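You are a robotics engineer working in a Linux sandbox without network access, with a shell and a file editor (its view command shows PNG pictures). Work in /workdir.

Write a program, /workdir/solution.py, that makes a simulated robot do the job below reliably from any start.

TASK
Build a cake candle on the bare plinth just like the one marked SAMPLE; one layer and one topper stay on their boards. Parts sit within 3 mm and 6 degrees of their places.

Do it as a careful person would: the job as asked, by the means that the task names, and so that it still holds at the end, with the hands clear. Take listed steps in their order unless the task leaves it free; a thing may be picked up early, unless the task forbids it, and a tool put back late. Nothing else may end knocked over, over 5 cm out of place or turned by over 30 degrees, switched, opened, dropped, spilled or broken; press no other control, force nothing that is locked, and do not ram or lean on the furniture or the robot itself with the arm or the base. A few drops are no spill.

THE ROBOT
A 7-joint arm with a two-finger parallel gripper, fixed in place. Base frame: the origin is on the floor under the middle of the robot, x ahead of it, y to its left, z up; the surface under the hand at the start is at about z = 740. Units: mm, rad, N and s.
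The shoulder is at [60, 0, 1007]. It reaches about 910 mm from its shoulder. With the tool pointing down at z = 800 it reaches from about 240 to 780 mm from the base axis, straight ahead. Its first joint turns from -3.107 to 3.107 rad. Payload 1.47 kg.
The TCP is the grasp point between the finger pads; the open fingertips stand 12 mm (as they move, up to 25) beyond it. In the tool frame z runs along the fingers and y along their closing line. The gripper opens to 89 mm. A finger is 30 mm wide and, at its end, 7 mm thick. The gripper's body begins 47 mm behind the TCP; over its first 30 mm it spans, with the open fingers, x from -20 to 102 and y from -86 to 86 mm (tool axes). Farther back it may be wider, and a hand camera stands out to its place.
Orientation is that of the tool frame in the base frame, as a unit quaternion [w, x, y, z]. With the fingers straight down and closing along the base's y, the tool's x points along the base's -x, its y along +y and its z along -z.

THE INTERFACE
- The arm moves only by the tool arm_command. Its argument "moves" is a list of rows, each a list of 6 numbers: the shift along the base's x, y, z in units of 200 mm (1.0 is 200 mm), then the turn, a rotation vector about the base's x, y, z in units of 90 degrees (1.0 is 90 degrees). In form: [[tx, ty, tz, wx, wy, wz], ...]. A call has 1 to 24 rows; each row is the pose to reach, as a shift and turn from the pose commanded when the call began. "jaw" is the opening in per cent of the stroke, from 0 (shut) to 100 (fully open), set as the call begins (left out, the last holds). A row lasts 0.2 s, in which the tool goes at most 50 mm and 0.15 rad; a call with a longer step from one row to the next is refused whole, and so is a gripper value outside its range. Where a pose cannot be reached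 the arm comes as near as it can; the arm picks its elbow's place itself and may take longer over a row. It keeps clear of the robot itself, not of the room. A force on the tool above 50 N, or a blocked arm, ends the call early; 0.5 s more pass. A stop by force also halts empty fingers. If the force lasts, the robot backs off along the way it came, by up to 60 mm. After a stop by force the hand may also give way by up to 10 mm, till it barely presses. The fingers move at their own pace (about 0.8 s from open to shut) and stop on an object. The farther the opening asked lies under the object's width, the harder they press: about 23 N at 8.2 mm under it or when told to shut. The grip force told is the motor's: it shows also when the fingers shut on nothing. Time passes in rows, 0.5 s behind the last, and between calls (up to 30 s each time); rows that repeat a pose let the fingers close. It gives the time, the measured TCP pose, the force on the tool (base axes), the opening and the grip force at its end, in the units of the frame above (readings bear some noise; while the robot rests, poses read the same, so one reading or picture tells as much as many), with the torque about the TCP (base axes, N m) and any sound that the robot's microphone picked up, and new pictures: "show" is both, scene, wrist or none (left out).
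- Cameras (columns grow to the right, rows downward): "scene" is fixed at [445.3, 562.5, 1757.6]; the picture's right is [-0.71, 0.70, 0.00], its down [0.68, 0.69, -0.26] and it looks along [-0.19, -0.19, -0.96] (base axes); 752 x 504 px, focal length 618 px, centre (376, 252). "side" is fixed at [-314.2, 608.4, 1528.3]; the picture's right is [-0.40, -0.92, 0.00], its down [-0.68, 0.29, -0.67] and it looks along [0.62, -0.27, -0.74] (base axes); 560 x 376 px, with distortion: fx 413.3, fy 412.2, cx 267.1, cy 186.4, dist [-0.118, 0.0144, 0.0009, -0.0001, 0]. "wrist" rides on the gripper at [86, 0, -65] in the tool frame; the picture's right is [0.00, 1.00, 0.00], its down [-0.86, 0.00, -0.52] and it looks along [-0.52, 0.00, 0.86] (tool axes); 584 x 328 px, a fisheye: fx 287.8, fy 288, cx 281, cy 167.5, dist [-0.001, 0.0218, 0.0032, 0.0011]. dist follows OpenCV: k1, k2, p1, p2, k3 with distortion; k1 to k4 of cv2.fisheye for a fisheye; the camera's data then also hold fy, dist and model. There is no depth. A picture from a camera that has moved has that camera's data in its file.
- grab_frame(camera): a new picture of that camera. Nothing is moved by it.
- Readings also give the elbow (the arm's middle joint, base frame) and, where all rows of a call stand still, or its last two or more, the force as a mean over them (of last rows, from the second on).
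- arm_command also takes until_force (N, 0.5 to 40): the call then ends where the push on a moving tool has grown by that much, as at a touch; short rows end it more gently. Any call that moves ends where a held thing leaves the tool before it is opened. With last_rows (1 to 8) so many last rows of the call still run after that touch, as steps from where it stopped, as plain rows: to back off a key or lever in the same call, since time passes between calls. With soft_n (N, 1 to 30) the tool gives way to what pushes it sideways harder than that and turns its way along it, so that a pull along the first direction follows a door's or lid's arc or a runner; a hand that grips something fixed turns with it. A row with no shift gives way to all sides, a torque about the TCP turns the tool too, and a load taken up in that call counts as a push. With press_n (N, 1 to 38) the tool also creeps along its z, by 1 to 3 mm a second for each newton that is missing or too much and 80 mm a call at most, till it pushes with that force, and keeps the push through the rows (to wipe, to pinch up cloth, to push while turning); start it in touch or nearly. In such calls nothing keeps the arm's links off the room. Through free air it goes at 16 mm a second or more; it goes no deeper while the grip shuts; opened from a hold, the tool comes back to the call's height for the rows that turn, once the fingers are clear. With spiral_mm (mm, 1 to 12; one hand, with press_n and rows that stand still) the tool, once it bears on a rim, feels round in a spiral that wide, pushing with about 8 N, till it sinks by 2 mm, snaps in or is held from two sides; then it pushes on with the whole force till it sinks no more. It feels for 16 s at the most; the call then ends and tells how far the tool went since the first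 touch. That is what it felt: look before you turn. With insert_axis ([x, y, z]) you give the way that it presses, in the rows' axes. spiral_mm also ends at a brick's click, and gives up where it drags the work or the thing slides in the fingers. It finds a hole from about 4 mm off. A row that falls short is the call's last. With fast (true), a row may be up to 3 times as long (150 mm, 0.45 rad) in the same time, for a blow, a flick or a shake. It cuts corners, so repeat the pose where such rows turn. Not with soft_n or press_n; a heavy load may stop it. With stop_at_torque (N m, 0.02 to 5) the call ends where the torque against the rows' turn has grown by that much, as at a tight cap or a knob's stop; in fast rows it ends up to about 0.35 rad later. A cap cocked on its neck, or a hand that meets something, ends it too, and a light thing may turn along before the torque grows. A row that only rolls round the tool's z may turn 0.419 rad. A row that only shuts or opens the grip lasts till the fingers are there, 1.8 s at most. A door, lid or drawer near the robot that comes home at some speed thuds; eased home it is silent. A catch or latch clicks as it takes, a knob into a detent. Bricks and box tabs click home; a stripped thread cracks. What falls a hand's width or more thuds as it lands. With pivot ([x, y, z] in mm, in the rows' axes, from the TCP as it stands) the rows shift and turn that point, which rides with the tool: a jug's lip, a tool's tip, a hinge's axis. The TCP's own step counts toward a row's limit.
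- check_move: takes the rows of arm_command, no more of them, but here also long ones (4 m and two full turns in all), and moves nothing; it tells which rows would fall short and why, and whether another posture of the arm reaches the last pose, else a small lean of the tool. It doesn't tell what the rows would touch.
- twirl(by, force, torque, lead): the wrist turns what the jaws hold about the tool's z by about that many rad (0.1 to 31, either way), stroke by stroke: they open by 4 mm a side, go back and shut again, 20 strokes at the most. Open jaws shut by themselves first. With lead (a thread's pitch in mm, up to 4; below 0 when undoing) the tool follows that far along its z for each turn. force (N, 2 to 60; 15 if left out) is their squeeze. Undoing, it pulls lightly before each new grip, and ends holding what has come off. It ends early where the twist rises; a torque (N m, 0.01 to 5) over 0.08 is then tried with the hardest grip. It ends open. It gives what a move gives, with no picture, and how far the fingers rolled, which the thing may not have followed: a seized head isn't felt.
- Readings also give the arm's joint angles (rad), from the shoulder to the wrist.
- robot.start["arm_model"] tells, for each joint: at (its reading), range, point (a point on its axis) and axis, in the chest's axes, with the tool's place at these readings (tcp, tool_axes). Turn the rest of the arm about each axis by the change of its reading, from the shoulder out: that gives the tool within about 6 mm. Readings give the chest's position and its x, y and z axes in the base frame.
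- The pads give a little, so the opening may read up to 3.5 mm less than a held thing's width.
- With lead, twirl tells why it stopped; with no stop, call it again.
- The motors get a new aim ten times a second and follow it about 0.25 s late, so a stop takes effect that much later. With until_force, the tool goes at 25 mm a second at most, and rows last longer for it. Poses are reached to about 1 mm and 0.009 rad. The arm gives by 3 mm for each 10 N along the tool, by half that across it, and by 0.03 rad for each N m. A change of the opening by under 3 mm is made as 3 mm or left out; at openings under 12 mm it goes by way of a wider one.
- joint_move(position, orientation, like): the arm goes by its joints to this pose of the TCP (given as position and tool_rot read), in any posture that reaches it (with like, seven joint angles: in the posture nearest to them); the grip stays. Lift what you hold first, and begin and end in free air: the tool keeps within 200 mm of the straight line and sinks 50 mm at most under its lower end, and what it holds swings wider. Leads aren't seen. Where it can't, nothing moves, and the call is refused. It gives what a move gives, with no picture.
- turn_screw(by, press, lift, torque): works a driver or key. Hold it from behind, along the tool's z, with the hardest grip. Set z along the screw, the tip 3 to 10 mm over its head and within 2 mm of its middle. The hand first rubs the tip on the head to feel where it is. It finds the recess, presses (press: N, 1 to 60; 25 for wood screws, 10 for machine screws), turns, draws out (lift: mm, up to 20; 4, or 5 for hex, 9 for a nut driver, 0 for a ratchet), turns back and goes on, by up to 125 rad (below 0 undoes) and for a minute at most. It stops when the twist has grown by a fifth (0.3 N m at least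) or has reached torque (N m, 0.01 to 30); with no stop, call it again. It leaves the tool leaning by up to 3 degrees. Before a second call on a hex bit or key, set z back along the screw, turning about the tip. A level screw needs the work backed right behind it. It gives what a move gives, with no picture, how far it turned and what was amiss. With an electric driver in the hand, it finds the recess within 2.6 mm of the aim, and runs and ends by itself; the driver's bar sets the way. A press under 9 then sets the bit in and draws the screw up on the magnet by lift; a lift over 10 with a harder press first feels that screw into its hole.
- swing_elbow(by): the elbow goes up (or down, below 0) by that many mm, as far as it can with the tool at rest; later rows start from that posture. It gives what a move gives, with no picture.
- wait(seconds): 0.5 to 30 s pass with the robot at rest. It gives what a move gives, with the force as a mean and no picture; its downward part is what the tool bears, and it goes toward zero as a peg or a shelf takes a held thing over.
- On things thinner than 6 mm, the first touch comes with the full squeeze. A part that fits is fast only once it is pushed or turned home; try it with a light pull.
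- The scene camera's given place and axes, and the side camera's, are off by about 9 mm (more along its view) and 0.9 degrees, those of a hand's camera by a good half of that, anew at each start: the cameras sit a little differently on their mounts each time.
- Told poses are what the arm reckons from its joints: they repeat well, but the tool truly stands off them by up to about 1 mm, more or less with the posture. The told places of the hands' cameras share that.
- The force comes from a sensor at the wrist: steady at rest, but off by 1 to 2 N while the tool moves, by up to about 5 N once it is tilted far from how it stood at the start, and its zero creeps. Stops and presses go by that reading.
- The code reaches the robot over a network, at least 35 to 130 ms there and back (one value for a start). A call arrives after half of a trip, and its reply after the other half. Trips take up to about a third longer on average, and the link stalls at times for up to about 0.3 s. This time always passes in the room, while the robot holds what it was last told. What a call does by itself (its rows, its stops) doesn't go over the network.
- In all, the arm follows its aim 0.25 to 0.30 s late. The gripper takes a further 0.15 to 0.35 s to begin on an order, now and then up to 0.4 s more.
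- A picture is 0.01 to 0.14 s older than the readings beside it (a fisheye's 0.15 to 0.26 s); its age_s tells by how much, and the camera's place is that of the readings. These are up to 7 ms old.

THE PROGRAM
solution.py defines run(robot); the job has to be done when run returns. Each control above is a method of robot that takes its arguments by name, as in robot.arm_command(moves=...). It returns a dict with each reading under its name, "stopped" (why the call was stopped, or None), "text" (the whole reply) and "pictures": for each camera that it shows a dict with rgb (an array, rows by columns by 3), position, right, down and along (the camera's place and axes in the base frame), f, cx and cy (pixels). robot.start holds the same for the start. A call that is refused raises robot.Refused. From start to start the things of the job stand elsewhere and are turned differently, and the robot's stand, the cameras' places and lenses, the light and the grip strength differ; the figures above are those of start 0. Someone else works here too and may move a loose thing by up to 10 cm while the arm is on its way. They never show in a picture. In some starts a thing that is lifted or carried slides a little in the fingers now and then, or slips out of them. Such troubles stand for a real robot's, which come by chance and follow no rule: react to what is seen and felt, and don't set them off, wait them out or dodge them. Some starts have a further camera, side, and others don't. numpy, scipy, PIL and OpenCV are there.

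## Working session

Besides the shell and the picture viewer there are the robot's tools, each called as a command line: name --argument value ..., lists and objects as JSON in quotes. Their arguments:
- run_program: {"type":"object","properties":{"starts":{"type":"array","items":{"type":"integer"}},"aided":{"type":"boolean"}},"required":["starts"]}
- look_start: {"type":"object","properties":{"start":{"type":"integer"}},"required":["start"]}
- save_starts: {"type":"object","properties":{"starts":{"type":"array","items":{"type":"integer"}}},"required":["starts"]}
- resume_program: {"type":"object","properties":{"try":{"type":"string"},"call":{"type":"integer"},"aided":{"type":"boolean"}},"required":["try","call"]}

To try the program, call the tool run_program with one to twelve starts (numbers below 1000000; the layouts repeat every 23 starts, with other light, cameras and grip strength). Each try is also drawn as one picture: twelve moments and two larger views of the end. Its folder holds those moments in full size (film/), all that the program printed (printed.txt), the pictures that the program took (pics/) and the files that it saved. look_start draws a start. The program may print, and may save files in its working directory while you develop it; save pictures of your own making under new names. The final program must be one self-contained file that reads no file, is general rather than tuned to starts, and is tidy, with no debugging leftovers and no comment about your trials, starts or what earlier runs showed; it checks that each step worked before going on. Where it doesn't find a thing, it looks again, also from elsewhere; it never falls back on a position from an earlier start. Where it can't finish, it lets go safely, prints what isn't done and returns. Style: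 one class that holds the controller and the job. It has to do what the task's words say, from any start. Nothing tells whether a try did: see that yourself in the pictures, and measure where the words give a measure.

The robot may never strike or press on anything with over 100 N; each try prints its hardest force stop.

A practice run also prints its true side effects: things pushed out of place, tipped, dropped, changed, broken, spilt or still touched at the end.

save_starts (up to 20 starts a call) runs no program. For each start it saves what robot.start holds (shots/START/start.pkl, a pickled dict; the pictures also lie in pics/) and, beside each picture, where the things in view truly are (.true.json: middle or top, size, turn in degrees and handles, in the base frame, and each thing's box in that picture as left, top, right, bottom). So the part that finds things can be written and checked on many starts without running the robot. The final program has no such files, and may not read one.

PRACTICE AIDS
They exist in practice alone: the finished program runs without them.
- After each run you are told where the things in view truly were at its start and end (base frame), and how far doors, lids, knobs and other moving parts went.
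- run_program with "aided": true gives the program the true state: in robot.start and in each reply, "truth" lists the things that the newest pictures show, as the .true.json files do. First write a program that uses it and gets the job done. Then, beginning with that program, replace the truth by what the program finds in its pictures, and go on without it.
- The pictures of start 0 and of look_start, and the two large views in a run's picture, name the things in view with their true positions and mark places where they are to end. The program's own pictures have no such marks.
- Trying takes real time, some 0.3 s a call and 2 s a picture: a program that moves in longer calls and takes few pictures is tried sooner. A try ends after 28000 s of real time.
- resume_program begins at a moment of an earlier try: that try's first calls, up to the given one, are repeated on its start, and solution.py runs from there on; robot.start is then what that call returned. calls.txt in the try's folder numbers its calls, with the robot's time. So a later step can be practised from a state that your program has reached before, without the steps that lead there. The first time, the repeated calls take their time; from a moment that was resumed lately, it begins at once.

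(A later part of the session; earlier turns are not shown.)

```bash
cd /workdir && ls && wc -l src/*.py && cat src/s0.py src/s1.py
```

```text
build.py
cal0.py
col1.py
col2.py
core.py
data.py
dev.py
geo.py
lay.py
lg.py
lib0.py
m004.npy
mont.py
pics
rec.py
runs
sh.py
shots
solution.py
src
start0
t1.py
t10.py
t11.py
t12.py
t13.py
t14.py
t15.py
t16.py
t2.py
t3.py
t4.py
t5.py
t6.py
t7.py
t8.py
t9.py
tr.py
v
  264 src/s0.py
  153 src/s1.py
   72 src/s2.py
  111 src/s3.py
  170 src/s4.py
  116 src/s5.py
  142 src/s6.py
  205 src/s7.py
   90 src/s8.py
 1323 total
"""Builds a copy of the sample cake candle on the bare plinth.

Lengths are in mm, angles in rad, and a pose is a 4 x 4 matrix in the base frame. A part's
origin is the middle of the face that it stands on, with z up and x along its longer side.
"""
import contextlib
import functools
import itertools
from types import SimpleNamespace as Record

import cv2
import numpy as np
from scipy import ndimage, optimize, spatial
from scipy.spatial.transform import Rotation

# The arm and the hand.
STROKE = 89.0
STRAIGHTEST_ELBOW = 0.68
FINGERS = [0, 1, 3, 4]      # which of the hand's boxes are the fingers
CAMERA_DOWN = 0.54          # the tool's pitch at which the wrist camera looks straight down
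MAP_STEP = 2.5
APPROACH = 45.0             # the length of the guarded way down to a part
TOUCH = 7.0                 # the force, in N, that ends a guarded move
PICK_PLAY, RELEASE_PLAY = 14.0, 7.0     # how much wider than a part the fingers open

# The kit.
TABLE_HEIGHT = 740.0
BOARD = np.array([168.0, 296.0, 12.0])
PLINTH = np.array([172.0, 80.0, 16.0])
LAYER = np.array([136.0, 50.0, 12.0])
WICKS = (-26.0, 26.0)
WICK_LENGTH = 87.0
PEG_HOLES = (0.0, -52.0, 52.0)
PEG_LENGTH = 9.0
LAYER_COUNT = 5

# Where the camera goes: distances and bearings of the usual and of a wider survey, and the views
# of the plinth as a turn of the hand and the camera's place ahead of, beside and above it.
SURVEYS = ((400, 530, 660, 790), (-0.55, 0.0, 0.55)), ((720, 590, 460), (-0.8, -0.27, 0.27, 0.8))
PLINTH_VIEWS = ((0.0, 0, 70, 225), (-1.2, 115, 0, 195), (-2.4, 120, 0, 200), (0.0, 165, 0, 200),
                (0.0, 0, -70, 225), (1.2, 52, 0, 215), (2.4, 115, 0, 195))

# Tolerances of the job, and how often a part is tried.
PLACE_ERROR = 3.0
TURN_ERROR = np.radians(6)
TRIES = 12

LAYERS = ("brown", "pink", "yellow", "cream", "white", "green")
PEGGED = ("heart", "strawberry", "macaron", "blueberry")

# Logarithms of brightness, red/green and blue/green, less those of the grey table.
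COLOURS = {
    "brown": (-0.7, 0.33, -0.19), "pink": (0.1, 0.42, 0.15), "yellow": (-0.1, 0.19, -0.82),
    "cream": (0.3, 0.07, -0.21), "white": (0.3, 0.02, -0.01), "green": (-0.1, -0.23, -0.36),
    "heart": (-0.2, 0.76, 0.34), "strawberry": (-0.8, 1.2, -0.08), "macaron": (0.0, 0.27, 0.49),
    "blueberry": (-0.6, -0.22, 0.46), "swirl": (0.0, 0.06, -0.095),
    "wood": (-0.7, 0.31, -0.26), "table": (0.0, 0.0, 0.0),
}
# Radius against height of the round toppers, and of the heart's foot.
PROFILES = {
    "swirl": ((7.5, 0), (10.2, 2), (11, 4.5), (9.8, 8.5), (7.8, 12.5), (3.6, 18)),
    "strawberry": ((5.5, 0), (8.8, 3), (10.4, 8), (9.8, 13), (7.4, 18.5), (2.8, 24)),
    "macaron": ((8.5, 0), (10.8, 2.5), (10.8, 14.5), (8, 17), (2, 18)),
    "blueberry": ((4.5, 0), (8, 3.5), (9.4, 8.5), (8.6, 13), (6.5, 16.5)),
    "heart": ((6.3, 0), (6.3, 2)),
}
# The tilts at which a topper comes to rest when it isn't upright.
RESTING_TILTS = {"swirl": (90, 128), "strawberry": (101,), "macaron": (90, 180),
                 "blueberry": (100, 150, 180), "heart": (92,)}

UP = np.array([0.0, 0.0, 1.0])
MOTIONS = np.eye(6)
OUTWARD = np.array([(np.cos(angle), np.sin(angle)) for angle in np.radians(range(0, 360, 8))])


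class Setback(Exception):
    """Something went otherwise than planned; the step is worth another try."""


def shift(x=0.0, y=0.0, z=0.0):
    frame = np.eye(4)
    frame[:3, 3] = x, y, z
    return frame


def turn(x=0.0, y=0.0, z=0.0):
    frame = np.eye(4)
    frame[:3, :3] = cv2.Rodrigues(np.array([x, y, z], float))[0]
    return frame


def pose(axes, position):
    frame = shift(*position)
    frame[:3, :3] = axes
    return frame


def apply(frame, points):
    return np.asarray(points) @ frame[:3, :3].T + frame[:3, 3]


def offset(start, goal):
    """The shift and the rotation vector, in base axes, that lead from one pose to another."""
    rotation = Rotation.from_matrix(goal[:3, :3] @ start[:3, :3].T)
    return goal[:3, 3] - start[:3, 3], rotation.as_rotvec()


def gap(first, second):
    return np.linalg.norm(first[:3, 3] - second[:3, 3])


def heading(frame):
    return np.arctan2(frame[1, 0], frame[0, 0])


def tilt(frame):
    return np.arccos(np.clip(frame[2, 2], -1, 1))


def turn_between(first, second):
    cosine = (np.vdot(first[:3, :3], second[:3, :3]) - 1) / 2
    return np.arccos(np.clip(cosine, -1, 1))


def hand_axes(bearing, pitch):
    """The tool pointing down, with its camera towards `bearing`, then pitched that way."""
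    return turn(z=bearing) @ turn(x=np.pi) @ turn(y=pitch)


def direction(angle):
    return np.stack([np.cos(angle), np.sin(angle), np.zeros_like(angle)], -1)


def circle(count):
    return direction(np.arange(count) * 2 * np.pi / count)


def grid(*axes):
    return np.stack(np.meshgrid(*axes, indexing="ij"), -1).astype(float)


def peak(score):
    """The row and column of a map's maximum, to a fraction of a cell; None if on the border."""
    row, column = np.unravel_index(score.argmax(), score.shape)
    if not (0 < row < score.shape[0] - 1 and 0 < column < score.shape[1] - 1):
        return None
    before, middle, after = np.c_[score[row - 1:row + 2, column], score[row, column - 1:column + 2]]
    return (row, column) + (before - after) / (2 * (before + after - 2 * middle) - 1e-12)


def box_points(low, high, step):
    """Points on the faces of a box."""
    counts = (np.subtract(high, low) / step).astype(int) + 2
    points = grid(*map(np.linspace, low, high, counts)).reshape(-1, 3)
    return points[((points == low) | (points == high)).any(1)]


def outline(points):
    return cv2.convexHull(np.float32(points[:, :2]))


def distance_to(polygon, points):
    """How near points come to an outline, seen from above; below zero inside it."""
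    return -max(cv2.pointPolygonTest(polygon, (x, y), True) for x, y, _ in points)


def slab(size, below=0.0):
    """The corners of a box that stands on the origin, sunk by so much."""
    return box_points(size * (-0.5, -0.5, 0), size * (0.5, 0.5, 1), np.inf) - below * UP


def fingertip(opening):
    """How far the fingertips stand beyond the TCP."""
    return np.sqrt(55.0 ** 2 - (opening / 2 - 9.035) ** 2) - 30.04


def hand_boxes(opening):
    """The hand as boxes (low corner, high corner) in the tool frame, the fingers first."""
    half, tip = opening / 2, fingertip(opening)
    one_side = np.array([[(-15, half, tip - 14), (15, half + 8, tip)],
                         [(-15, half, tip - 36), (15, half + 16, tip - 14)],
                         [(-20, half, -47), (20, half + 42, tip - 36)]])
    other_side = np.sort(one_side * (1, -1, 1), axis=1)
    body = [[(-20, -86, -77), (102, 86, -47)], [(-45, -86, -290), (110, 86, -77)]]
    return np.concatenate([one_side, other_side, body])


@functools.lru_cache(None)
def hand_points(*openings):
    """Points on the fingers and on the rest of the hand, at each of these openings."""
    boxes = np.array([hand_boxes(opening) for opening in openings])
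    parts = (boxes[:, FINGERS], 2.5), (np.delete(boxes, FINGERS, axis=1), 10)
    return [np.unique(np.concatenate([box_points(*box, step) for box in part.reshape(-1, 2, 3)]),
                      axis=0) for part, step in parts]


@functools.lru_cache(None)
def shape(kind):
    """Points on a part's surface, in its own frame."""
    if kind in LAYERS:
        points = box_points(LAYER * (-0.5, -0.5, 0), LAYER * (0.5, 0.5, 1), 4)
        return points[np.linalg.norm(np.maximum(np.abs(points[:, :2]) - (58, 15), 0), axis=1) < 11]
    radii, heights = np.transpose(PROFILES[kind])
    levels = np.union1d(heights, np.arange(0, heights[-1], 3))
    rings = [circle(24) * np.interp(level, heights, radii) + level * UP for level in levels]
    if kind == "heart":
        rings += [circle(24)[:, [0, 2, 1]] * radius + (x, y, 17) for x in (-5.6, 5.6)
                  for y, radius in ((-6, 3.6), (-3.5, 6), (3.5, 6), (6, 3.6))]
    if kind in PEGGED:
        rings += [circle(12) * radius - UP * PEG_LENGTH * share
                  for radius, share in ((3.5, 0.4), (3.5, 0.85), (2.4, 1))]
    return np.concatenate(rings)


def spins(kind):
    """The turns about its own axis that leave a part looking the same."""
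    count = 2 if kind in LAYERS or kind == "heart" else 24
    return [turn(z=angle) for angle in np.arange(count) * 2 * np.pi / count]


@functools.lru_cache(None)
def grips(kind):
    """The ways to hold a part, the safest first: its width there, and the tool in its frame."""
    places, pitches = [0], np.arange(-4, 9) * 0.2
    if kind in LAYERS:
        faces = [(LAYER[1], LAYER[2] / 2, 0)]
        places, pitches = np.arange(-45, 46, 15), np.arange(-2, 5) * 0.15
    elif kind == "heart":
        faces = [(12, 13, 0), (23, 17, np.pi / 2)]
    else:
        radius, height = max(PROFILES[kind])
        faces = [(2 * radius, height, 0)]
    ways = []
    for (width, height, spin), along, pitch, aside, depth in itertools.product(
            faces, places, pitches, (0, -5, 5, -9, 9, -12, 12), (10, 7.5, 6, 4.5, 3)):
        pad = min(15 - abs(aside), depth)
        cost = 2 * abs(pitch) + abs(along) / 25 + 6 / pad + abs(aside) / 50 + spin
        grasp = shift(along, 0, height) @ hand_axes(spin, pitch)
        ways.append((cost, width, grasp @ shift(-aside, 0, depth - fingertip(width))))
    return [way[1:] for way in sorted(ways, key=lambda way: way[0])]


def key_points(kind):
    """What is looked for in a picture: a layer's wick holes, or the middle of a topper."""
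    return grid(WICKS, [0], LAYER[2:]).reshape(2, 3) if kind in LAYERS else np.array([10 * UP])


def likeness(colours, kind):
    """From 0 to 1, how well colours suit a kind of thing, lit or shaded; 0 where unseen."""
    light, *tint = COLOURS[kind]
    hue = np.linalg.norm(colours[..., 1:] - tint, axis=-1) / (0.03 + 0.2 * np.hypot(*tint))
    shade = np.maximum(np.abs(colours[..., 0] - light + 0.15) - 0.55, 0) / 0.2
    return np.nan_to_num(np.exp(-(hue ** 2 + shade ** 2) / 2))


def ring_mean(image, inner, outer, step, side=(0, 0)):
    """The mean over a ring round each cell of a map, or over the ring's half on one side."""
    span = np.arange(-int(outer / step), int(outer / step) + 1) * step
    cells = grid(span, span)
    radius = np.linalg.norm(cells, axis=-1)
    ring = (inner <= radius) & (radius <= outer) & (cells @ side >= 0)
    return cv2.filter2D(np.float32(image), -1, np.float32(ring / ring.sum()))


class CakeBuilder:
    """The arm's controller and the job."""

    def __init__(self, robot):
        self.robot = robot
        self.state = robot.start
        self.arm = robot.start["arm_model"]
        self.chest = pose(np.transpose(self.state["chest axes"]), self.state["chest position"])
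        self.shoulder = apply(self.chest, self.arm["point"][1])
        x, y, z = self.arm["tool_axes"] @ np.subtract(self.arm["point"][5], self.arm["tcp"])
        links = np.linalg.norm(np.diff(self.arm["point"][1::2], axis=0), axis=1)
        self.wrist, self.arm_length = z * UP, links.sum() + np.hypot(x, y)
        self.lens = robot.start["pictures"]["wrist"]
        axes = np.transpose([self.lens[axis] for axis in ("right", "down", "along")])
        camera = pose(Rotation.from_matrix(axes).as_matrix(), self.lens["position"])
        self.mount = np.linalg.inv(self.tool) @ camera
        self.table = TABLE_HEIGHT
        self.table_colour = np.zeros(3, np.float32)
        self.plinth = self.sample = self.granite = self.bare = self.held = None
        self.boards, self.parts, self.steps = [], [], []
        self.dbg2 = []

    # ---------------------------------------------------------------- the arm

    @property
    def tool(self):
        w, x, y, z = self.state["tool_rot"]
        return pose(Rotation.from_quat([x, y, z, w]).as_matrix(), self.state["position"])

    def bearing(self, point):
        return np.arctan2(point[1] - self.shoulder[1], point[0] - self.shoulder[0])

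    def forward(self, joints):
        """The tool's pose and the Jacobian at these joint angles."""
        frame, points, axes = self.chest, [], []
        changes = joints - self.arm["at"]
        for point, axis, change in zip(self.arm["point"], self.arm["axis"], changes):
            points.append(apply(frame, point))
            axes.append(frame[:3, :3] @ axis)
            joint = turn(*np.multiply(axis, change))
            joint[:3, 3] = point - joint[:3, :3] @ point
            frame = frame @ joint
        tool = frame @ pose(np.transpose(self.arm["tool_axes"]), self.arm["tcp"])
        return tool, np.c_[np.cross(axes, tool[:3, 3] - points), axes].T

    def solve(self, goal):
        """Joint angles that reach a pose with the elbow up and room to spare, or None."""
        if np.linalg.norm(apply(goal, self.wrist) - self.shoulder) > self.arm_length:
            return None
        low, high = np.transpose(self.arm["range"])
        low[6], high[6] = low[6] + 0.3, high[6] - 0.3
        weights = np.repeat([1 / 300, 1], 3)
        for wrist_roll in (0.0, 2.2, -2.2):
            joints = np.array([self.bearing(goal[:3, 3]), 0.4, 0, 1.8, wrist_roll, 1.2, 0])
            joints[6] = heading(np.linalg.inv(self.forward(joints)[0]) @ goal)
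            for _ in range(20):
                tool, jacobian = self.forward(joints)
                error = np.concatenate(offset(tool, goal)) * weights
                if np.linalg.norm(error) < 1e-3:
                    joints = (joints + np.pi) % (2 * np.pi) - np.pi
                    if joints[5] > 0.3 and np.all((low + 0.06 < joints) & (joints < high - 0.06)):
                        return joints
                    break
                jacobian = np.delete(jacobian, 2, axis=1) * weights[:, None]
                step = np.linalg.solve(jacobian.T @ jacobian + 1e-4 * np.eye(6), jacobian.T @ error)
                joints += np.insert(step, 2, 0) / max(1, np.abs(step).max() / 0.6)
                joints[3] = max(joints[3], STRAIGHTEST_ELBOW)
        return None

    def within_reach(self, goal):
        """The pose, drawn towards the shoulder by as much as the arm needs."""
        inward = -direction(self.bearing(goal[:3, 3]))
        for back in range(0, 200, 5):
            if self.solve(shift(*back * inward) @ goal) is not None:
                return shift(*back * inward) @ goal
        return goal

    def raised(self, tool, hold=None):
        """The pose, lifted so that the hand and its load would pass over the wicks."""
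        points, hold = list(hand_points(20, STROKE)), hold or self.held
        if hold:
            points.append(apply(np.linalg.inv(hold.grasp), shape(hold.part.kind)))
        lowest = (np.concatenate(points) @ tool[2, :3]).min() + tool[2, 3]
        return shift(z=max(self.table + PLINTH[2] + WICK_LENGTH + 10 - lowest, 0)) @ tool

    def update(self, reply):
        """Takes in the readings after a move, and notices when the load has been lost."""
        self.state = reply
        if self.held and reply["gripper_width"] < self.held.width / 2:
            part, self.held = self.held.part, None
            part.pose, part.dropped = shift(*self.tool[:2, 3], self.table + BOARD[2] / 2), True
            raise Setback(f"the {part.kind} part slipped out of the fingers")

    def command(self, poses, **options):
        offsets = [offset(self.tool, goal) for goal in poses]
        rows = [np.r_[way / 200, rotation / (np.pi / 2)].tolist() for way, rotation in offsets]
        self.update(self.robot.arm_command(moves=rows, **options))

    def move(self, *goals, pace=40.0, settle=1, **options):
        """Goes through the goals on straight lines; tells how far from the last it ends."""
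        poses, start = [], self.tool
        for goal in goals:
            way, rotation = offset(start, goal)
            rows = int(max(np.linalg.norm(way) / pace, np.linalg.norm(rotation) / 0.125)) + 1
            for share in np.linspace(0, 1, rows + 1)[1:]:
                axes = (turn(*rotation * share) @ start)[:3, :3]
                poses.append(pose(axes, start[:3, 3] + way * share))
            start = goal
        poses += [start] * settle
        for first in range(0, len(poses), 24):
            self.command(poses[first:first + 24], **options)
            if self.state["stopped"] or gap(self.tool, poses[first:first + 24][-1]) > 8:
                break
        return gap(self.tool, start)

    def set_opening(self, opening):
        self.command([self.tool] * 3, jaw=float(np.clip(100 * opening / STROKE, 0, 100)))

    def rise(self):
        clear = self.raised(self.tool)
        if gap(clear, self.tool) > 2 and self.move(self.within_reach(clear), settle=0) > 8:
            raise Setback("the hand could not rise")

    def repose(self, goal, joints):
        """Goes by the joints to a pose well above the goal, so as to bring the elbow up again."""
        start, goal = (self.within_reach(shift(z=55) @ end) for end in (self.tool, goal))
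        self.move(start, settle=0)
        x, y, z, w = Rotation.from_matrix(goal[:3, :3]).as_quat()
        with contextlib.suppress(self.robot.Refused):
            self.update(self.robot.joint_move(position=goal[:3, 3].tolist(),
                                              orientation=[w, x, y, z], like=joints.tolist()))

    def travel(self, goal, opening=None):
        """Goes up, across by way of the joints' own path, and down to a pose in free air."""
        over = self.within_reach(self.raised(goal))
        joints = self.solve(over)
        if joints is None:
            raise Setback("a pose is out of reach")
        options = {} if opening is None else {"jaw": min(100 * opening / STROKE, 100.0)}
        self.rise()
        for again in (False, True):
            if again or abs(self.state["joint angles"][2]) > 0.6:
                self.repose(over, joints)
            start = np.array(self.state["joint angles"])
            shares = np.linspace(0, 1, int(np.abs(joints - start).max() / 0.5) + 2)[1:-1]
            way = [self.raised(self.forward(start + (joints - start) * s)[0]) for s in shares]
            if self.move(*way, over, settle=2, **options) < 3 and turn_between(self.tool, over) < 0.03:
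                break
        else:
            raise Setback("the arm did not get where it was going")
        if gap(over, goal) > 1 and self.move(goal, settle=2) > 3:
            raise Setback("the arm was held up on its way down")
```

```bash
cd /workdir && cat src/s2.py src/s3.py src/s4.py
```

```text
    # ---------------------------------------------------------------- the wrist camera

    def photograph(self):
        """A view whose pixels hold the logarithms of brightness, red/green and blue/green."""
        rgb = self.robot.grab_frame(camera="wrist")["pictures"]["wrist"]["rgb"]
        light = np.log(cv2.GaussianBlur(rgb.astype(np.float32), (0, 0), 0.5) + 4)
        red, green, blue = light.transpose(2, 0, 1)
        image = np.dstack([light.mean(2), red - green, blue - green])
        return Record(tool=self.tool, opening=self.state["gripper_width"], image=image)

    def project(self, view, points):
        local = apply(np.linalg.inv(view.tool @ self.mount), points)
        radius = np.hypot(local[..., 0], local[..., 1]) + 1e-9
        angle = np.arctan2(radius, local[..., 2])
        bent = angle * np.polyval([*self.lens["dist"][::-1], 1], angle ** 2) / radius
        focal, centre = (self.lens["f"], self.lens["fy"]), (self.lens["cx"], self.lens["cy"])
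        return local[..., :2] * bent[..., None] * focal + centre

    def pixel_colours(self, view, pixels):
        """The colours of these pixels, relative to the table's; NaN where unseen."""
        rows = np.float32(pixels).reshape(len(pixels), -1, 2)
        seen = cv2.remap(view.image, rows, None, cv2.INTER_LINEAR, borderValue=(np.nan,) * 3)
        return seen.reshape(*pixels.shape[:-1], 3) - self.table_colour

    def colours(self, view, points):
        return self.pixel_colours(view, self.project(view, points))

    def eye(self, view):
        return apply(view.tool, self.mount[:3, 3])

    def rays(self, view, pixels):
        """The camera's place and the unit directions of these pixels."""
        focal, centre = (self.lens["f"], self.lens["fy"]), (self.lens["cx"], self.lens["cy"])
        plane = (pixels - centre) / focal
        angle = bent = np.linalg.norm(plane, axis=-1, keepdims=True) + 1e-9
        for _ in range(6):
            angle = bent / np.polyval([*self.lens["dist"][::-1], 1], angle ** 2)
        local = np.concatenate([plane * np.sin(angle) / bent, np.cos(angle)], -1)
        camera = view.tool @ self.mount
        return camera[:3, 3], local @ camera[:3, :3].T

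    def ground_points(self, view, pixels, height):
        eye, rays = self.rays(view, pixels)
        return eye + rays * (height - eye[2]) / rays[..., 2:]

    def without(self, view, *things, fingers=True):
        """A copy of a view in which the fingers and these convex clouds of points are unseen."""
        image, clouds = view.image.copy(), list(things)
        if fingers:
            for low, high in hand_boxes(view.opening)[FINGERS]:
                clouds.append(apply(view.tool, box_points(low - 8, high + 8, 12)))
        for cloud in clouds:
            outline = cv2.convexHull(np.int32(self.project(view, cloud).round()))
            cv2.fillConvexPoly(image, outline, (np.nan,) * 3)
        return Record(tool=view.tool, opening=view.opening, image=image)

    def look(self, eye, target, bearing=None):
        """Photographs the target's points from `eye`, or from as near to it as the arm can."""
        bearing = self.bearing(eye) if bearing is None else bearing
        inward, size = -direction(self.bearing(eye)), np.array(self.lens["rgb"].shape[1::-1])
        swings = sorted(np.arange(-5, 6) * 0.5, key=abs)
        for back, swing, less in itertools.product(range(0, 250, 50), swings, (0.0, 0.2, 0.4)):
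            way = np.mean(target, 0) - eye - back * inward
            pitch = CAMERA_DOWN + np.arctan2(way @ direction(bearing + swing), -way[2])
            goal = hand_axes(bearing + swing, np.clip(pitch, -0.15, 0.6) - less)
            goal = self.raised(shift(*eye + back * inward - apply(goal, self.mount[:3, 3])) @ goal)
            pixels = self.project(Record(tool=goal), target)
            if np.all((20 < pixels) & (pixels < size - (20, 60))) and self.solve(goal) is not None:
                self.travel(goal, STROKE if self.held is None else None)
                return self.photograph()
        raise Setback("a viewpoint is out of reach")

    # ---------------------------------------------------------------- plinths and boards

    def mosaic(self, views, height):
        """A map of the views at one height: its points and their colours, rows along x."""
        eyes = np.array([self.eye(view) for view in views])
        low, high = eyes.min(0) - 300, eyes.max(0) + 300
        points = grid(np.arange(low[0], high[0], MAP_STEP), np.arange(low[1], high[1], MAP_STEP),
                      [height])[:, :, 0]
        colours = np.full(points.shape, np.nan, np.float32)
        nearest = np.full(points.shape[:2], np.inf)
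        for view, eye in zip(views, eyes):
            seen = self.colours(self.without(view), points)
            distance = np.linalg.norm(points - eye, axis=-1)
            better = (distance < nearest) & np.isfinite(seen[..., 0])
            colours[better], nearest[better] = seen[better], distance[better]
        return points, colours

    @staticmethod
    def find_slab(points, evidence, size, border):
        """The rectangle with the most evidence along its inside edge and the least outside."""
        reach = np.arange(-1, 1.001, MAP_STEP / 200) * 200
        cells, best = grid(reach, reach, [0])[:, :, 0], (-np.inf, None)
        for yaw in np.radians(np.arange(0, 180, 4)):
            out = (np.abs(apply(turn(z=-yaw), cells)) - size / 2)[..., :2].max(-1)
            inside, around = (-border < out) & (out < 0), (0 < out) & (out < 14)
            kernel = np.float32(inside / inside.sum() - around / around.sum())
            score = cv2.filter2D(np.float32(evidence), -1, kernel, borderType=cv2.BORDER_CONSTANT)
            if score.max() > best[0]:
                best = score.max(), shift(*points.reshape(-1, 3)[score.argmax()]) @ turn(z=yaw)
        return best

    def find_plinth(self, views):
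        """The rough pose of the bare plinth's top: a whole rectangle of grey speckle."""
        points, colours = self.mosaic(views, self.table + PLINTH[2])
        light = np.nan_to_num(colours[..., 0])
        speckle = np.sqrt(np.abs(cv2.cornerMinEigenVal(light, 3)))
        grey = (np.linalg.norm(colours[..., 1:], axis=-1) < 0.15) & (light > -1.0)
        evidence = np.clip(speckle / 0.04 - 0.6, 0, 1) * grey
        return self.find_slab(points, evidence, PLINTH, 40)

    def texture(self, view, frame, size, step):
        """The view's fine pattern of brightness on the xy plane of a frame; zero where unseen."""
        axes = [np.arange(-side / 2, side / 2 + 0.01, step) for side in size]
        light = self.colours(view, apply(frame, grid(*axes, [0])[:, :, 0]))[..., 0]
        seen = np.isfinite(light)

        def blurred(radius):
            total = cv2.GaussianBlur(np.nan_to_num(light), (0, 0), radius / step)
            return total / (cv2.GaussianBlur(np.float32(seen), (0, 0), radius / step) + 1e-6)

        return np.where(seen, blurred(0.6) - blurred(3.0), 0)

    def match_granite(self, views, top, slack):
        """Pixels at which pairs of views show the same spots of the plinth's top."""
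        step, half, size = 0.5, 20, np.array([240, 150])
        slack, matches = int(slack / step), []
        maps = [self.texture(self.without(view), top, size, step) for view in views]
        spots = grid(np.arange(-66, 67, 22), (-22, 0, 22)).reshape(-1, 2)
        for first, second in itertools.combinations(range(len(views)), 2):
            pairs = []
            for spot in spots:
                row, column = np.int32((spot + size / 2) / step)
                patch, area = (maps[index][row - r:row + r + 1, column - r:column + r + 1]
                               for index, r in ((first, half), (second, half + slack)))
                score = cv2.matchTemplate(area, patch, cv2.TM_CCOEFF_NORMED)
                found = peak(score)
                if patch.all() and score.max() > 0.6 and found is not None:
                    pairs.append([[*spot, 0], [*(spot + (found - slack) * step), 0]])
            if len(pairs) >= 4:
                points = apply(top, pairs)
                matches.append([(views[index], self.project(views[index], points[:, side]))
                                for side, index in enumerate((first, second))])
        return matches

    def calibrate(self, views, top):
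        """Finds the camera's mount and the height at which all views of the granite agree."""
        def disagreement(change, mount, matches):
            self.mount = mount @ shift(*change[:3]) @ turn(*change[3:6] / 100)
            spots = [[self.ground_points(view, pixels, top[2, 3] + change[6])
                      for view, pixels in match] for match in matches]
            return np.concatenate([(first - second)[:, :2].ravel() for first, second in spots])

        for slack in (26, 4, 2):
            mount, matches = self.mount, self.match_granite(views, top, slack)
            if len(matches) < len(views):
                return None
            fit = optimize.least_squares(disagreement, np.zeros(7), loss="cauchy",
                                         f_scale=slack / 8, args=(mount, matches))
            error = np.median(np.abs(disagreement(fit.x, mount, matches)))
            top = shift(z=fit.x[6]) @ top
        self.dbg = error, len(matches)
        return top if error < 0.5 else None

    def find_wicks(self, views, top):
        """The exact pose of the plinth's top, from its two cream wicks over the grey stone."""
        heights = np.arange(20, WICK_LENGTH - 5, 6)
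        for slack, step in ((24, 1.0), (7, 0.35)):
            span, feet = np.arange(-slack, slack + 0.01, step), []
            for along in WICKS:
                points = apply(top, grid(span + along, span, heights))
                cream = [-self.colours(view, points)[..., 2] for view in views]
                votes = np.nan_to_num(np.clip(cream, 0.02, 0.1)).mean((0, 3))
                votes = cv2.GaussianBlur(votes, (0, 0), 1.5 / step)
                if peak(votes) is None or votes.max() < 0.045:
                    return None
                feet.append(apply(top, [*(peak(votes) * step - slack + (along, 0)), 0]))
            line = feet[1] - feet[0]
            top = shift(*np.mean(feet, 0)) @ turn(z=np.arctan2(line[1], line[0]))
        self.dbg += np.linalg.norm(line), votes.max()
        return top if abs(np.linalg.norm(line) - np.ptp(WICKS)) < 1.5 else None

    # ---------------------------------------------------------------- parts

    def sightings(self, kind, view, height):
        """The key points of all that looks like a kind of part, as if they lay at this height."""
        step, eye = 1.25, self.eye(view)
        span = np.arange(-1.15, 1.15, step / (eye[2] - height)) * (eye[2] - height)
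        points = grid(eye[0] + span, eye[1] + span, [height])[:, :, 0]
        colours = self.colours(view, points)
        alike = likeness(colours, kind)
        if kind in LAYERS:
            light = np.nan_to_num(colours[..., 0])
            around = [ring_mean(light, 6, 10, step, side) for side in circle(4)[:, :2]]
            score = (np.min(around, 0) - ring_mean(light, 0, 4, step)) * 2.5
            score *= ring_mean(alike, 6, 14, step) > 0.4
        else:
            score = ring_mean(alike, 0, 8, step) - ring_mean(alike, 19, 24, step)
        tops = (score > 0.35) & (score == ndimage.maximum_filter(score, 15))
        spots = points[tops][np.argsort(-score[tops])][:30]
        if kind not in LAYERS:
            return list(spots[:, None])
        pairs = [np.array(pair) for pair in itertools.combinations(spots, 2)]
        scores = np.array([self.layer_score(kind, view, *pair) for pair in pairs])
        return [pairs[index] for index in np.argsort(-scores) if scores[index] > 0.75]

    def layer_score(self, kind, view, first, second):
        """The share of a layer's face that has an even wax colour, were these its wick holes."""
        line = (second - first) / np.ptp(WICKS)
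        if abs(np.linalg.norm(line) - 1) > 0.2:
            return 0
        top = pose(np.c_[line, np.cross(UP, line), UP], (first + second) / 2)
        spots = grid(np.linspace(-60, 60, 21), (-19, -14, -9, 9, 14, 19), [0])
        face = self.colours(view, apply(top, spots))[:, :, 0]
        tint = np.median(np.nan_to_num(face[..., 1:]), (0, 1))
        if min(LAYERS + ("wood",), key=lambda k: np.linalg.norm(tint - COLOURS[k][1:])) != kind:
            return 0
        even = np.abs(np.diff(face[..., 0], axis=0)).max(1) < 0.15
        return np.mean(likeness(face, kind) > 0.4) * (3 + even.mean()) / 4

    def silhouette(self, kind, view, middle):
        """The pixels round a point that have a topper's colour rather than its surroundings'."""
        scale = self.lens["f"] / np.linalg.norm(middle - self.eye(view))
        span = np.arange(-27, 27, 0.25)
        cells = grid(span, span)
        pixels = self.project(view, middle) + cells * scale
        tints, own = self.pixel_colours(view, pixels)[..., 1:], np.array(COLOURS[kind][1:])
        limit, off = max(np.linalg.norm(own) / 2, 0.14), np.linalg.norm(tints - own, axis=-1)
        mask = off < limit
        ring = self.project(view, middle) + circle(24)[:, :2] * 24 * scale
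        for ground in self.pixel_colours(view, ring)[:, 1:]:
            if np.linalg.norm(ground - own) > limit / 2:
                mask &= off < 2 * np.linalg.norm(tints - ground, axis=-1)
        brush = cv2.getStructuringElement(cv2.MORPH_ELLIPSE, (11, 11))
        labels, _ = ndimage.label(cv2.morphologyEx(np.uint8(mask), cv2.MORPH_OPEN, brush))
        near = labels[np.linalg.norm(cells, axis=-1) < 10]
        return pixels[np.isin(labels, near[near > 0])]

    def topper_edges(self, kind, view, frame, extents):
        """A topper's outermost points, their directions, and how far its silhouette is off."""
        points = shape(kind)
        points = apply(frame, points[points[:, 2] >= 0] if tilt(frame) < 0.6 else points)
        reach = self.project(view, points) @ OUTWARD.T
        offsets = extents - reach.max(0)
        blur = np.clip(np.median(offsets), -1.2, 1.2)
        return points[reach.argmax(0)], OUTWARD, offsets - blur, np.ones(len(OUTWARD))

    def layer_edges(self, kind, view, frame, reach):
        """Points on a layer's outline and hole rims, their normals, and the edges seen nearby."""
        edges = [((x * 68, y, 11.5), (x, 0, 0)) for x in (-1, 1) for y in range(-14, 15, 4)]
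        edges += [((x, y * 25, 11.5), (0, y, 0)) for y in (-1, 1) for x in range(-56, 57, 7)]
        edges += [(hole + 4.5 * out, -out) for hole in key_points(kind) for out in circle(20)]
        points, outward = np.transpose(edges, (1, 0, 2))
        eye = apply(np.linalg.inv(frame), self.eye(view))
        points[(((eye - points) * outward).sum(1) > 0) & (points[:, 2] < LAYER[2]), 2] = 0.5
        pixels, along, out = (self.project(view, apply(frame, points + way))
                              for way in (0, np.cross(UP, outward), outward))
        normals = (along - pixels)[:, ::-1] * (1, -1)
        normals *= np.sign(((out - pixels) * normals).sum(1, keepdims=True))
        normals /= np.linalg.norm(normals, axis=1, keepdims=True)
        steps = np.linspace(-reach, reach, 25)[:, None]
        wax, inner, outer = (self.pixel_colours(view, pixels[:, None] + normals[:, None] * way)
                             for way in (steps - 2.5, steps - 0.8, steps + 0.8))
        change = np.linalg.norm((np.exp(outer - wax) - np.exp(inner - wax)) * (1, 2, 2), axis=-1)
        strength = change * likeness(wax, kind)
        weights = np.nan_to_num(strength * np.exp(-(steps.T / reach) ** 2)) ** 4 + 1e-15
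        offsets = weights @ steps[:, 0] / weights.sum(1)
        return apply(frame, points), normals, offsets, np.tanh(strength.max(1) / 0.1)

    def fit(self, kind, views, frame, motions, extents=None):
        """Moves a part's pose onto its edges in the views; gives the pose and the fit's quality.

        The motions are rows of shifts along, and turns about, the axes of the part's frame.
        """
        middle = key_points(kind).mean(0)
        motions = motions / np.repeat([1, np.ptp(shape(kind)[:, 0]) / 2], 3)
        if kind not in LAYERS and extents is None:
            extents = self.extents(kind, views, apply(frame, middle))

        def moved(by):
            return frame @ shift(*middle + by[:3]) @ turn(*by[3:]) @ shift(*-middle)

        for reach in np.geomspace(6, 2, 7):
            rows = []
            nudges = [moved(motion / 10) @ np.linalg.inv(frame) for motion in motions]
            for index, view in enumerate(views):
                points, normals, *seen = (
                    self.layer_edges(kind, view, frame, reach) if kind in LAYERS
                    else self.topper_edges(kind, view, frame, extents[index]))
                flow = self.project(view, np.array([apply(nudge, points) for nudge in nudges]))
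                slopes = 10 * ((flow - self.project(view, points)) * normals).sum(-1).T
                rows.append(np.column_stack([slopes, *seen]))
            rows = np.concatenate(rows)
            known = rows[np.isfinite(rows).all(1)]
            slopes, offsets, strength = known[:, :-2], known[:, -2], known[:, -1]
            change = np.zeros(len(motions))
            for _ in range(3):
                miss = offsets - slopes @ change
                weighted = slopes.T * strength ** 2 / (1 + (miss * 2.5 / reach) ** 2)
                change = np.linalg.solve(weighted @ slopes + 0.1 * np.eye(len(change)),
                                         weighted @ offsets)
            frame = moved(change @ motions)
        self.miss = miss
        return frame, np.sum(strength / (1 + miss ** 2)) / max(len(known), len(rows) / 2)

    def extents(self, kind, views, middle):
        """How far a topper's silhouette reaches in all directions of each view."""
        masks = [self.silhouette(kind, view, middle) for view in views]
        return [(mask @ OUTWARD.T).max(0) if len(mask) else np.nan for mask in masks]

    def triangulate(self, views, points):
        """Where the lines from the views' cameras through their points meet."""
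        eyes = np.array([self.eye(view) for view in views])
        rays = points - eyes
        across = np.eye(3) - np.einsum("ni,nj->nij", rays, rays / (rays ** 2).sum(1)[:, None])
        return np.linalg.solve(across.sum(0), np.einsum("nij,nj->i", across, eyes))

    def measure_layer(self, kind, views, sightings):
        """A layer's pose, flat or aslant, from its holes in each view; and the fit's quality."""
        way = np.diff(sightings[0], axis=0)
        pairs = [pair[::1 if np.vdot(np.diff(pair, axis=0), way) > 0 else -1] for pair in sightings]
        holes = np.array([self.triangulate(views, hole) for hole in np.swapaxes(pairs, 0, 1)])
        x, y, z = holes[1] - holes[0]
        top = shift(*holes.mean(0)) @ turn(z=np.arctan2(y, x))
        flat = self.fit(kind, views, top @ shift(z=-LAYER[2]), MOTIONS[[0, 1, 2, 5]])
        top = top @ turn(y=-np.arctan2(z, np.hypot(x, y)))
        aslant = max((self.fit(kind, views, top @ turn(x=roll) @ shift(z=-LAYER[2]), MOTIONS)
                      for roll in (0, -0.25, 0.25, -0.5, 0.5)), key=lambda fit: fit[1])
        self.dbg = round(flat[1], 2), round(aslant[1], 2), round(np.degrees(tilt(aslant[0])))
        return aslant if aslant[1] > flat[1] + 0.04 and tilt(aslant[0]) > 0.06 else flat

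    def measure_topper(self, kind, views, sightings, supposed):
        """A topper's pose, upright or fallen, from its middle in each view; and the quality."""
        middle = self.triangulate(views, np.concatenate(sightings))
        extents, yaws = self.extents(kind, views, middle), np.arange(8) * np.pi / 4

        def best(rest, yaws, turns):
            rest = turn(x=np.radians(rest)) @ shift(*-key_points(kind)[0])
            motions = np.r_[MOTIONS[:3], [[0, 0, 0, *rest[2, :3]]] * turns or np.zeros((0, 6))]
            return max((self.fit(kind, views, shift(*middle) @ turn(z=yaw) @ rest, motions, extents)
                        for yaw in yaws), key=lambda fit: fit[1])

        upright = best(0, yaws[:4], True) if kind == "heart" else best(0, yaws[:1], False)
        fallen = max((best(rest, yaws, True) for rest in RESTING_TILTS[kind]), key=lambda f: f[1])
        leaning = self.fit(kind, views, fallen[0], MOTIONS, extents)
        self.dbg = [(round(q, 2), round(np.degrees(tilt(f)))) for f, q in (upright, fallen, leaning)]
        sunk = apply(upright[0], shape(kind))[:, 2].min() < self.table - 5
        credit = 0.2 if tilt(supposed) < 0.1 and gap(supposed, upright[0]) < 3 else 0.06
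        if not sunk and upright[1] + credit > max(fallen[1], leaning[1] - 0.15):
            return upright
        return leaning if leaning[1] > fallen[1] + 0.15 else fallen
```

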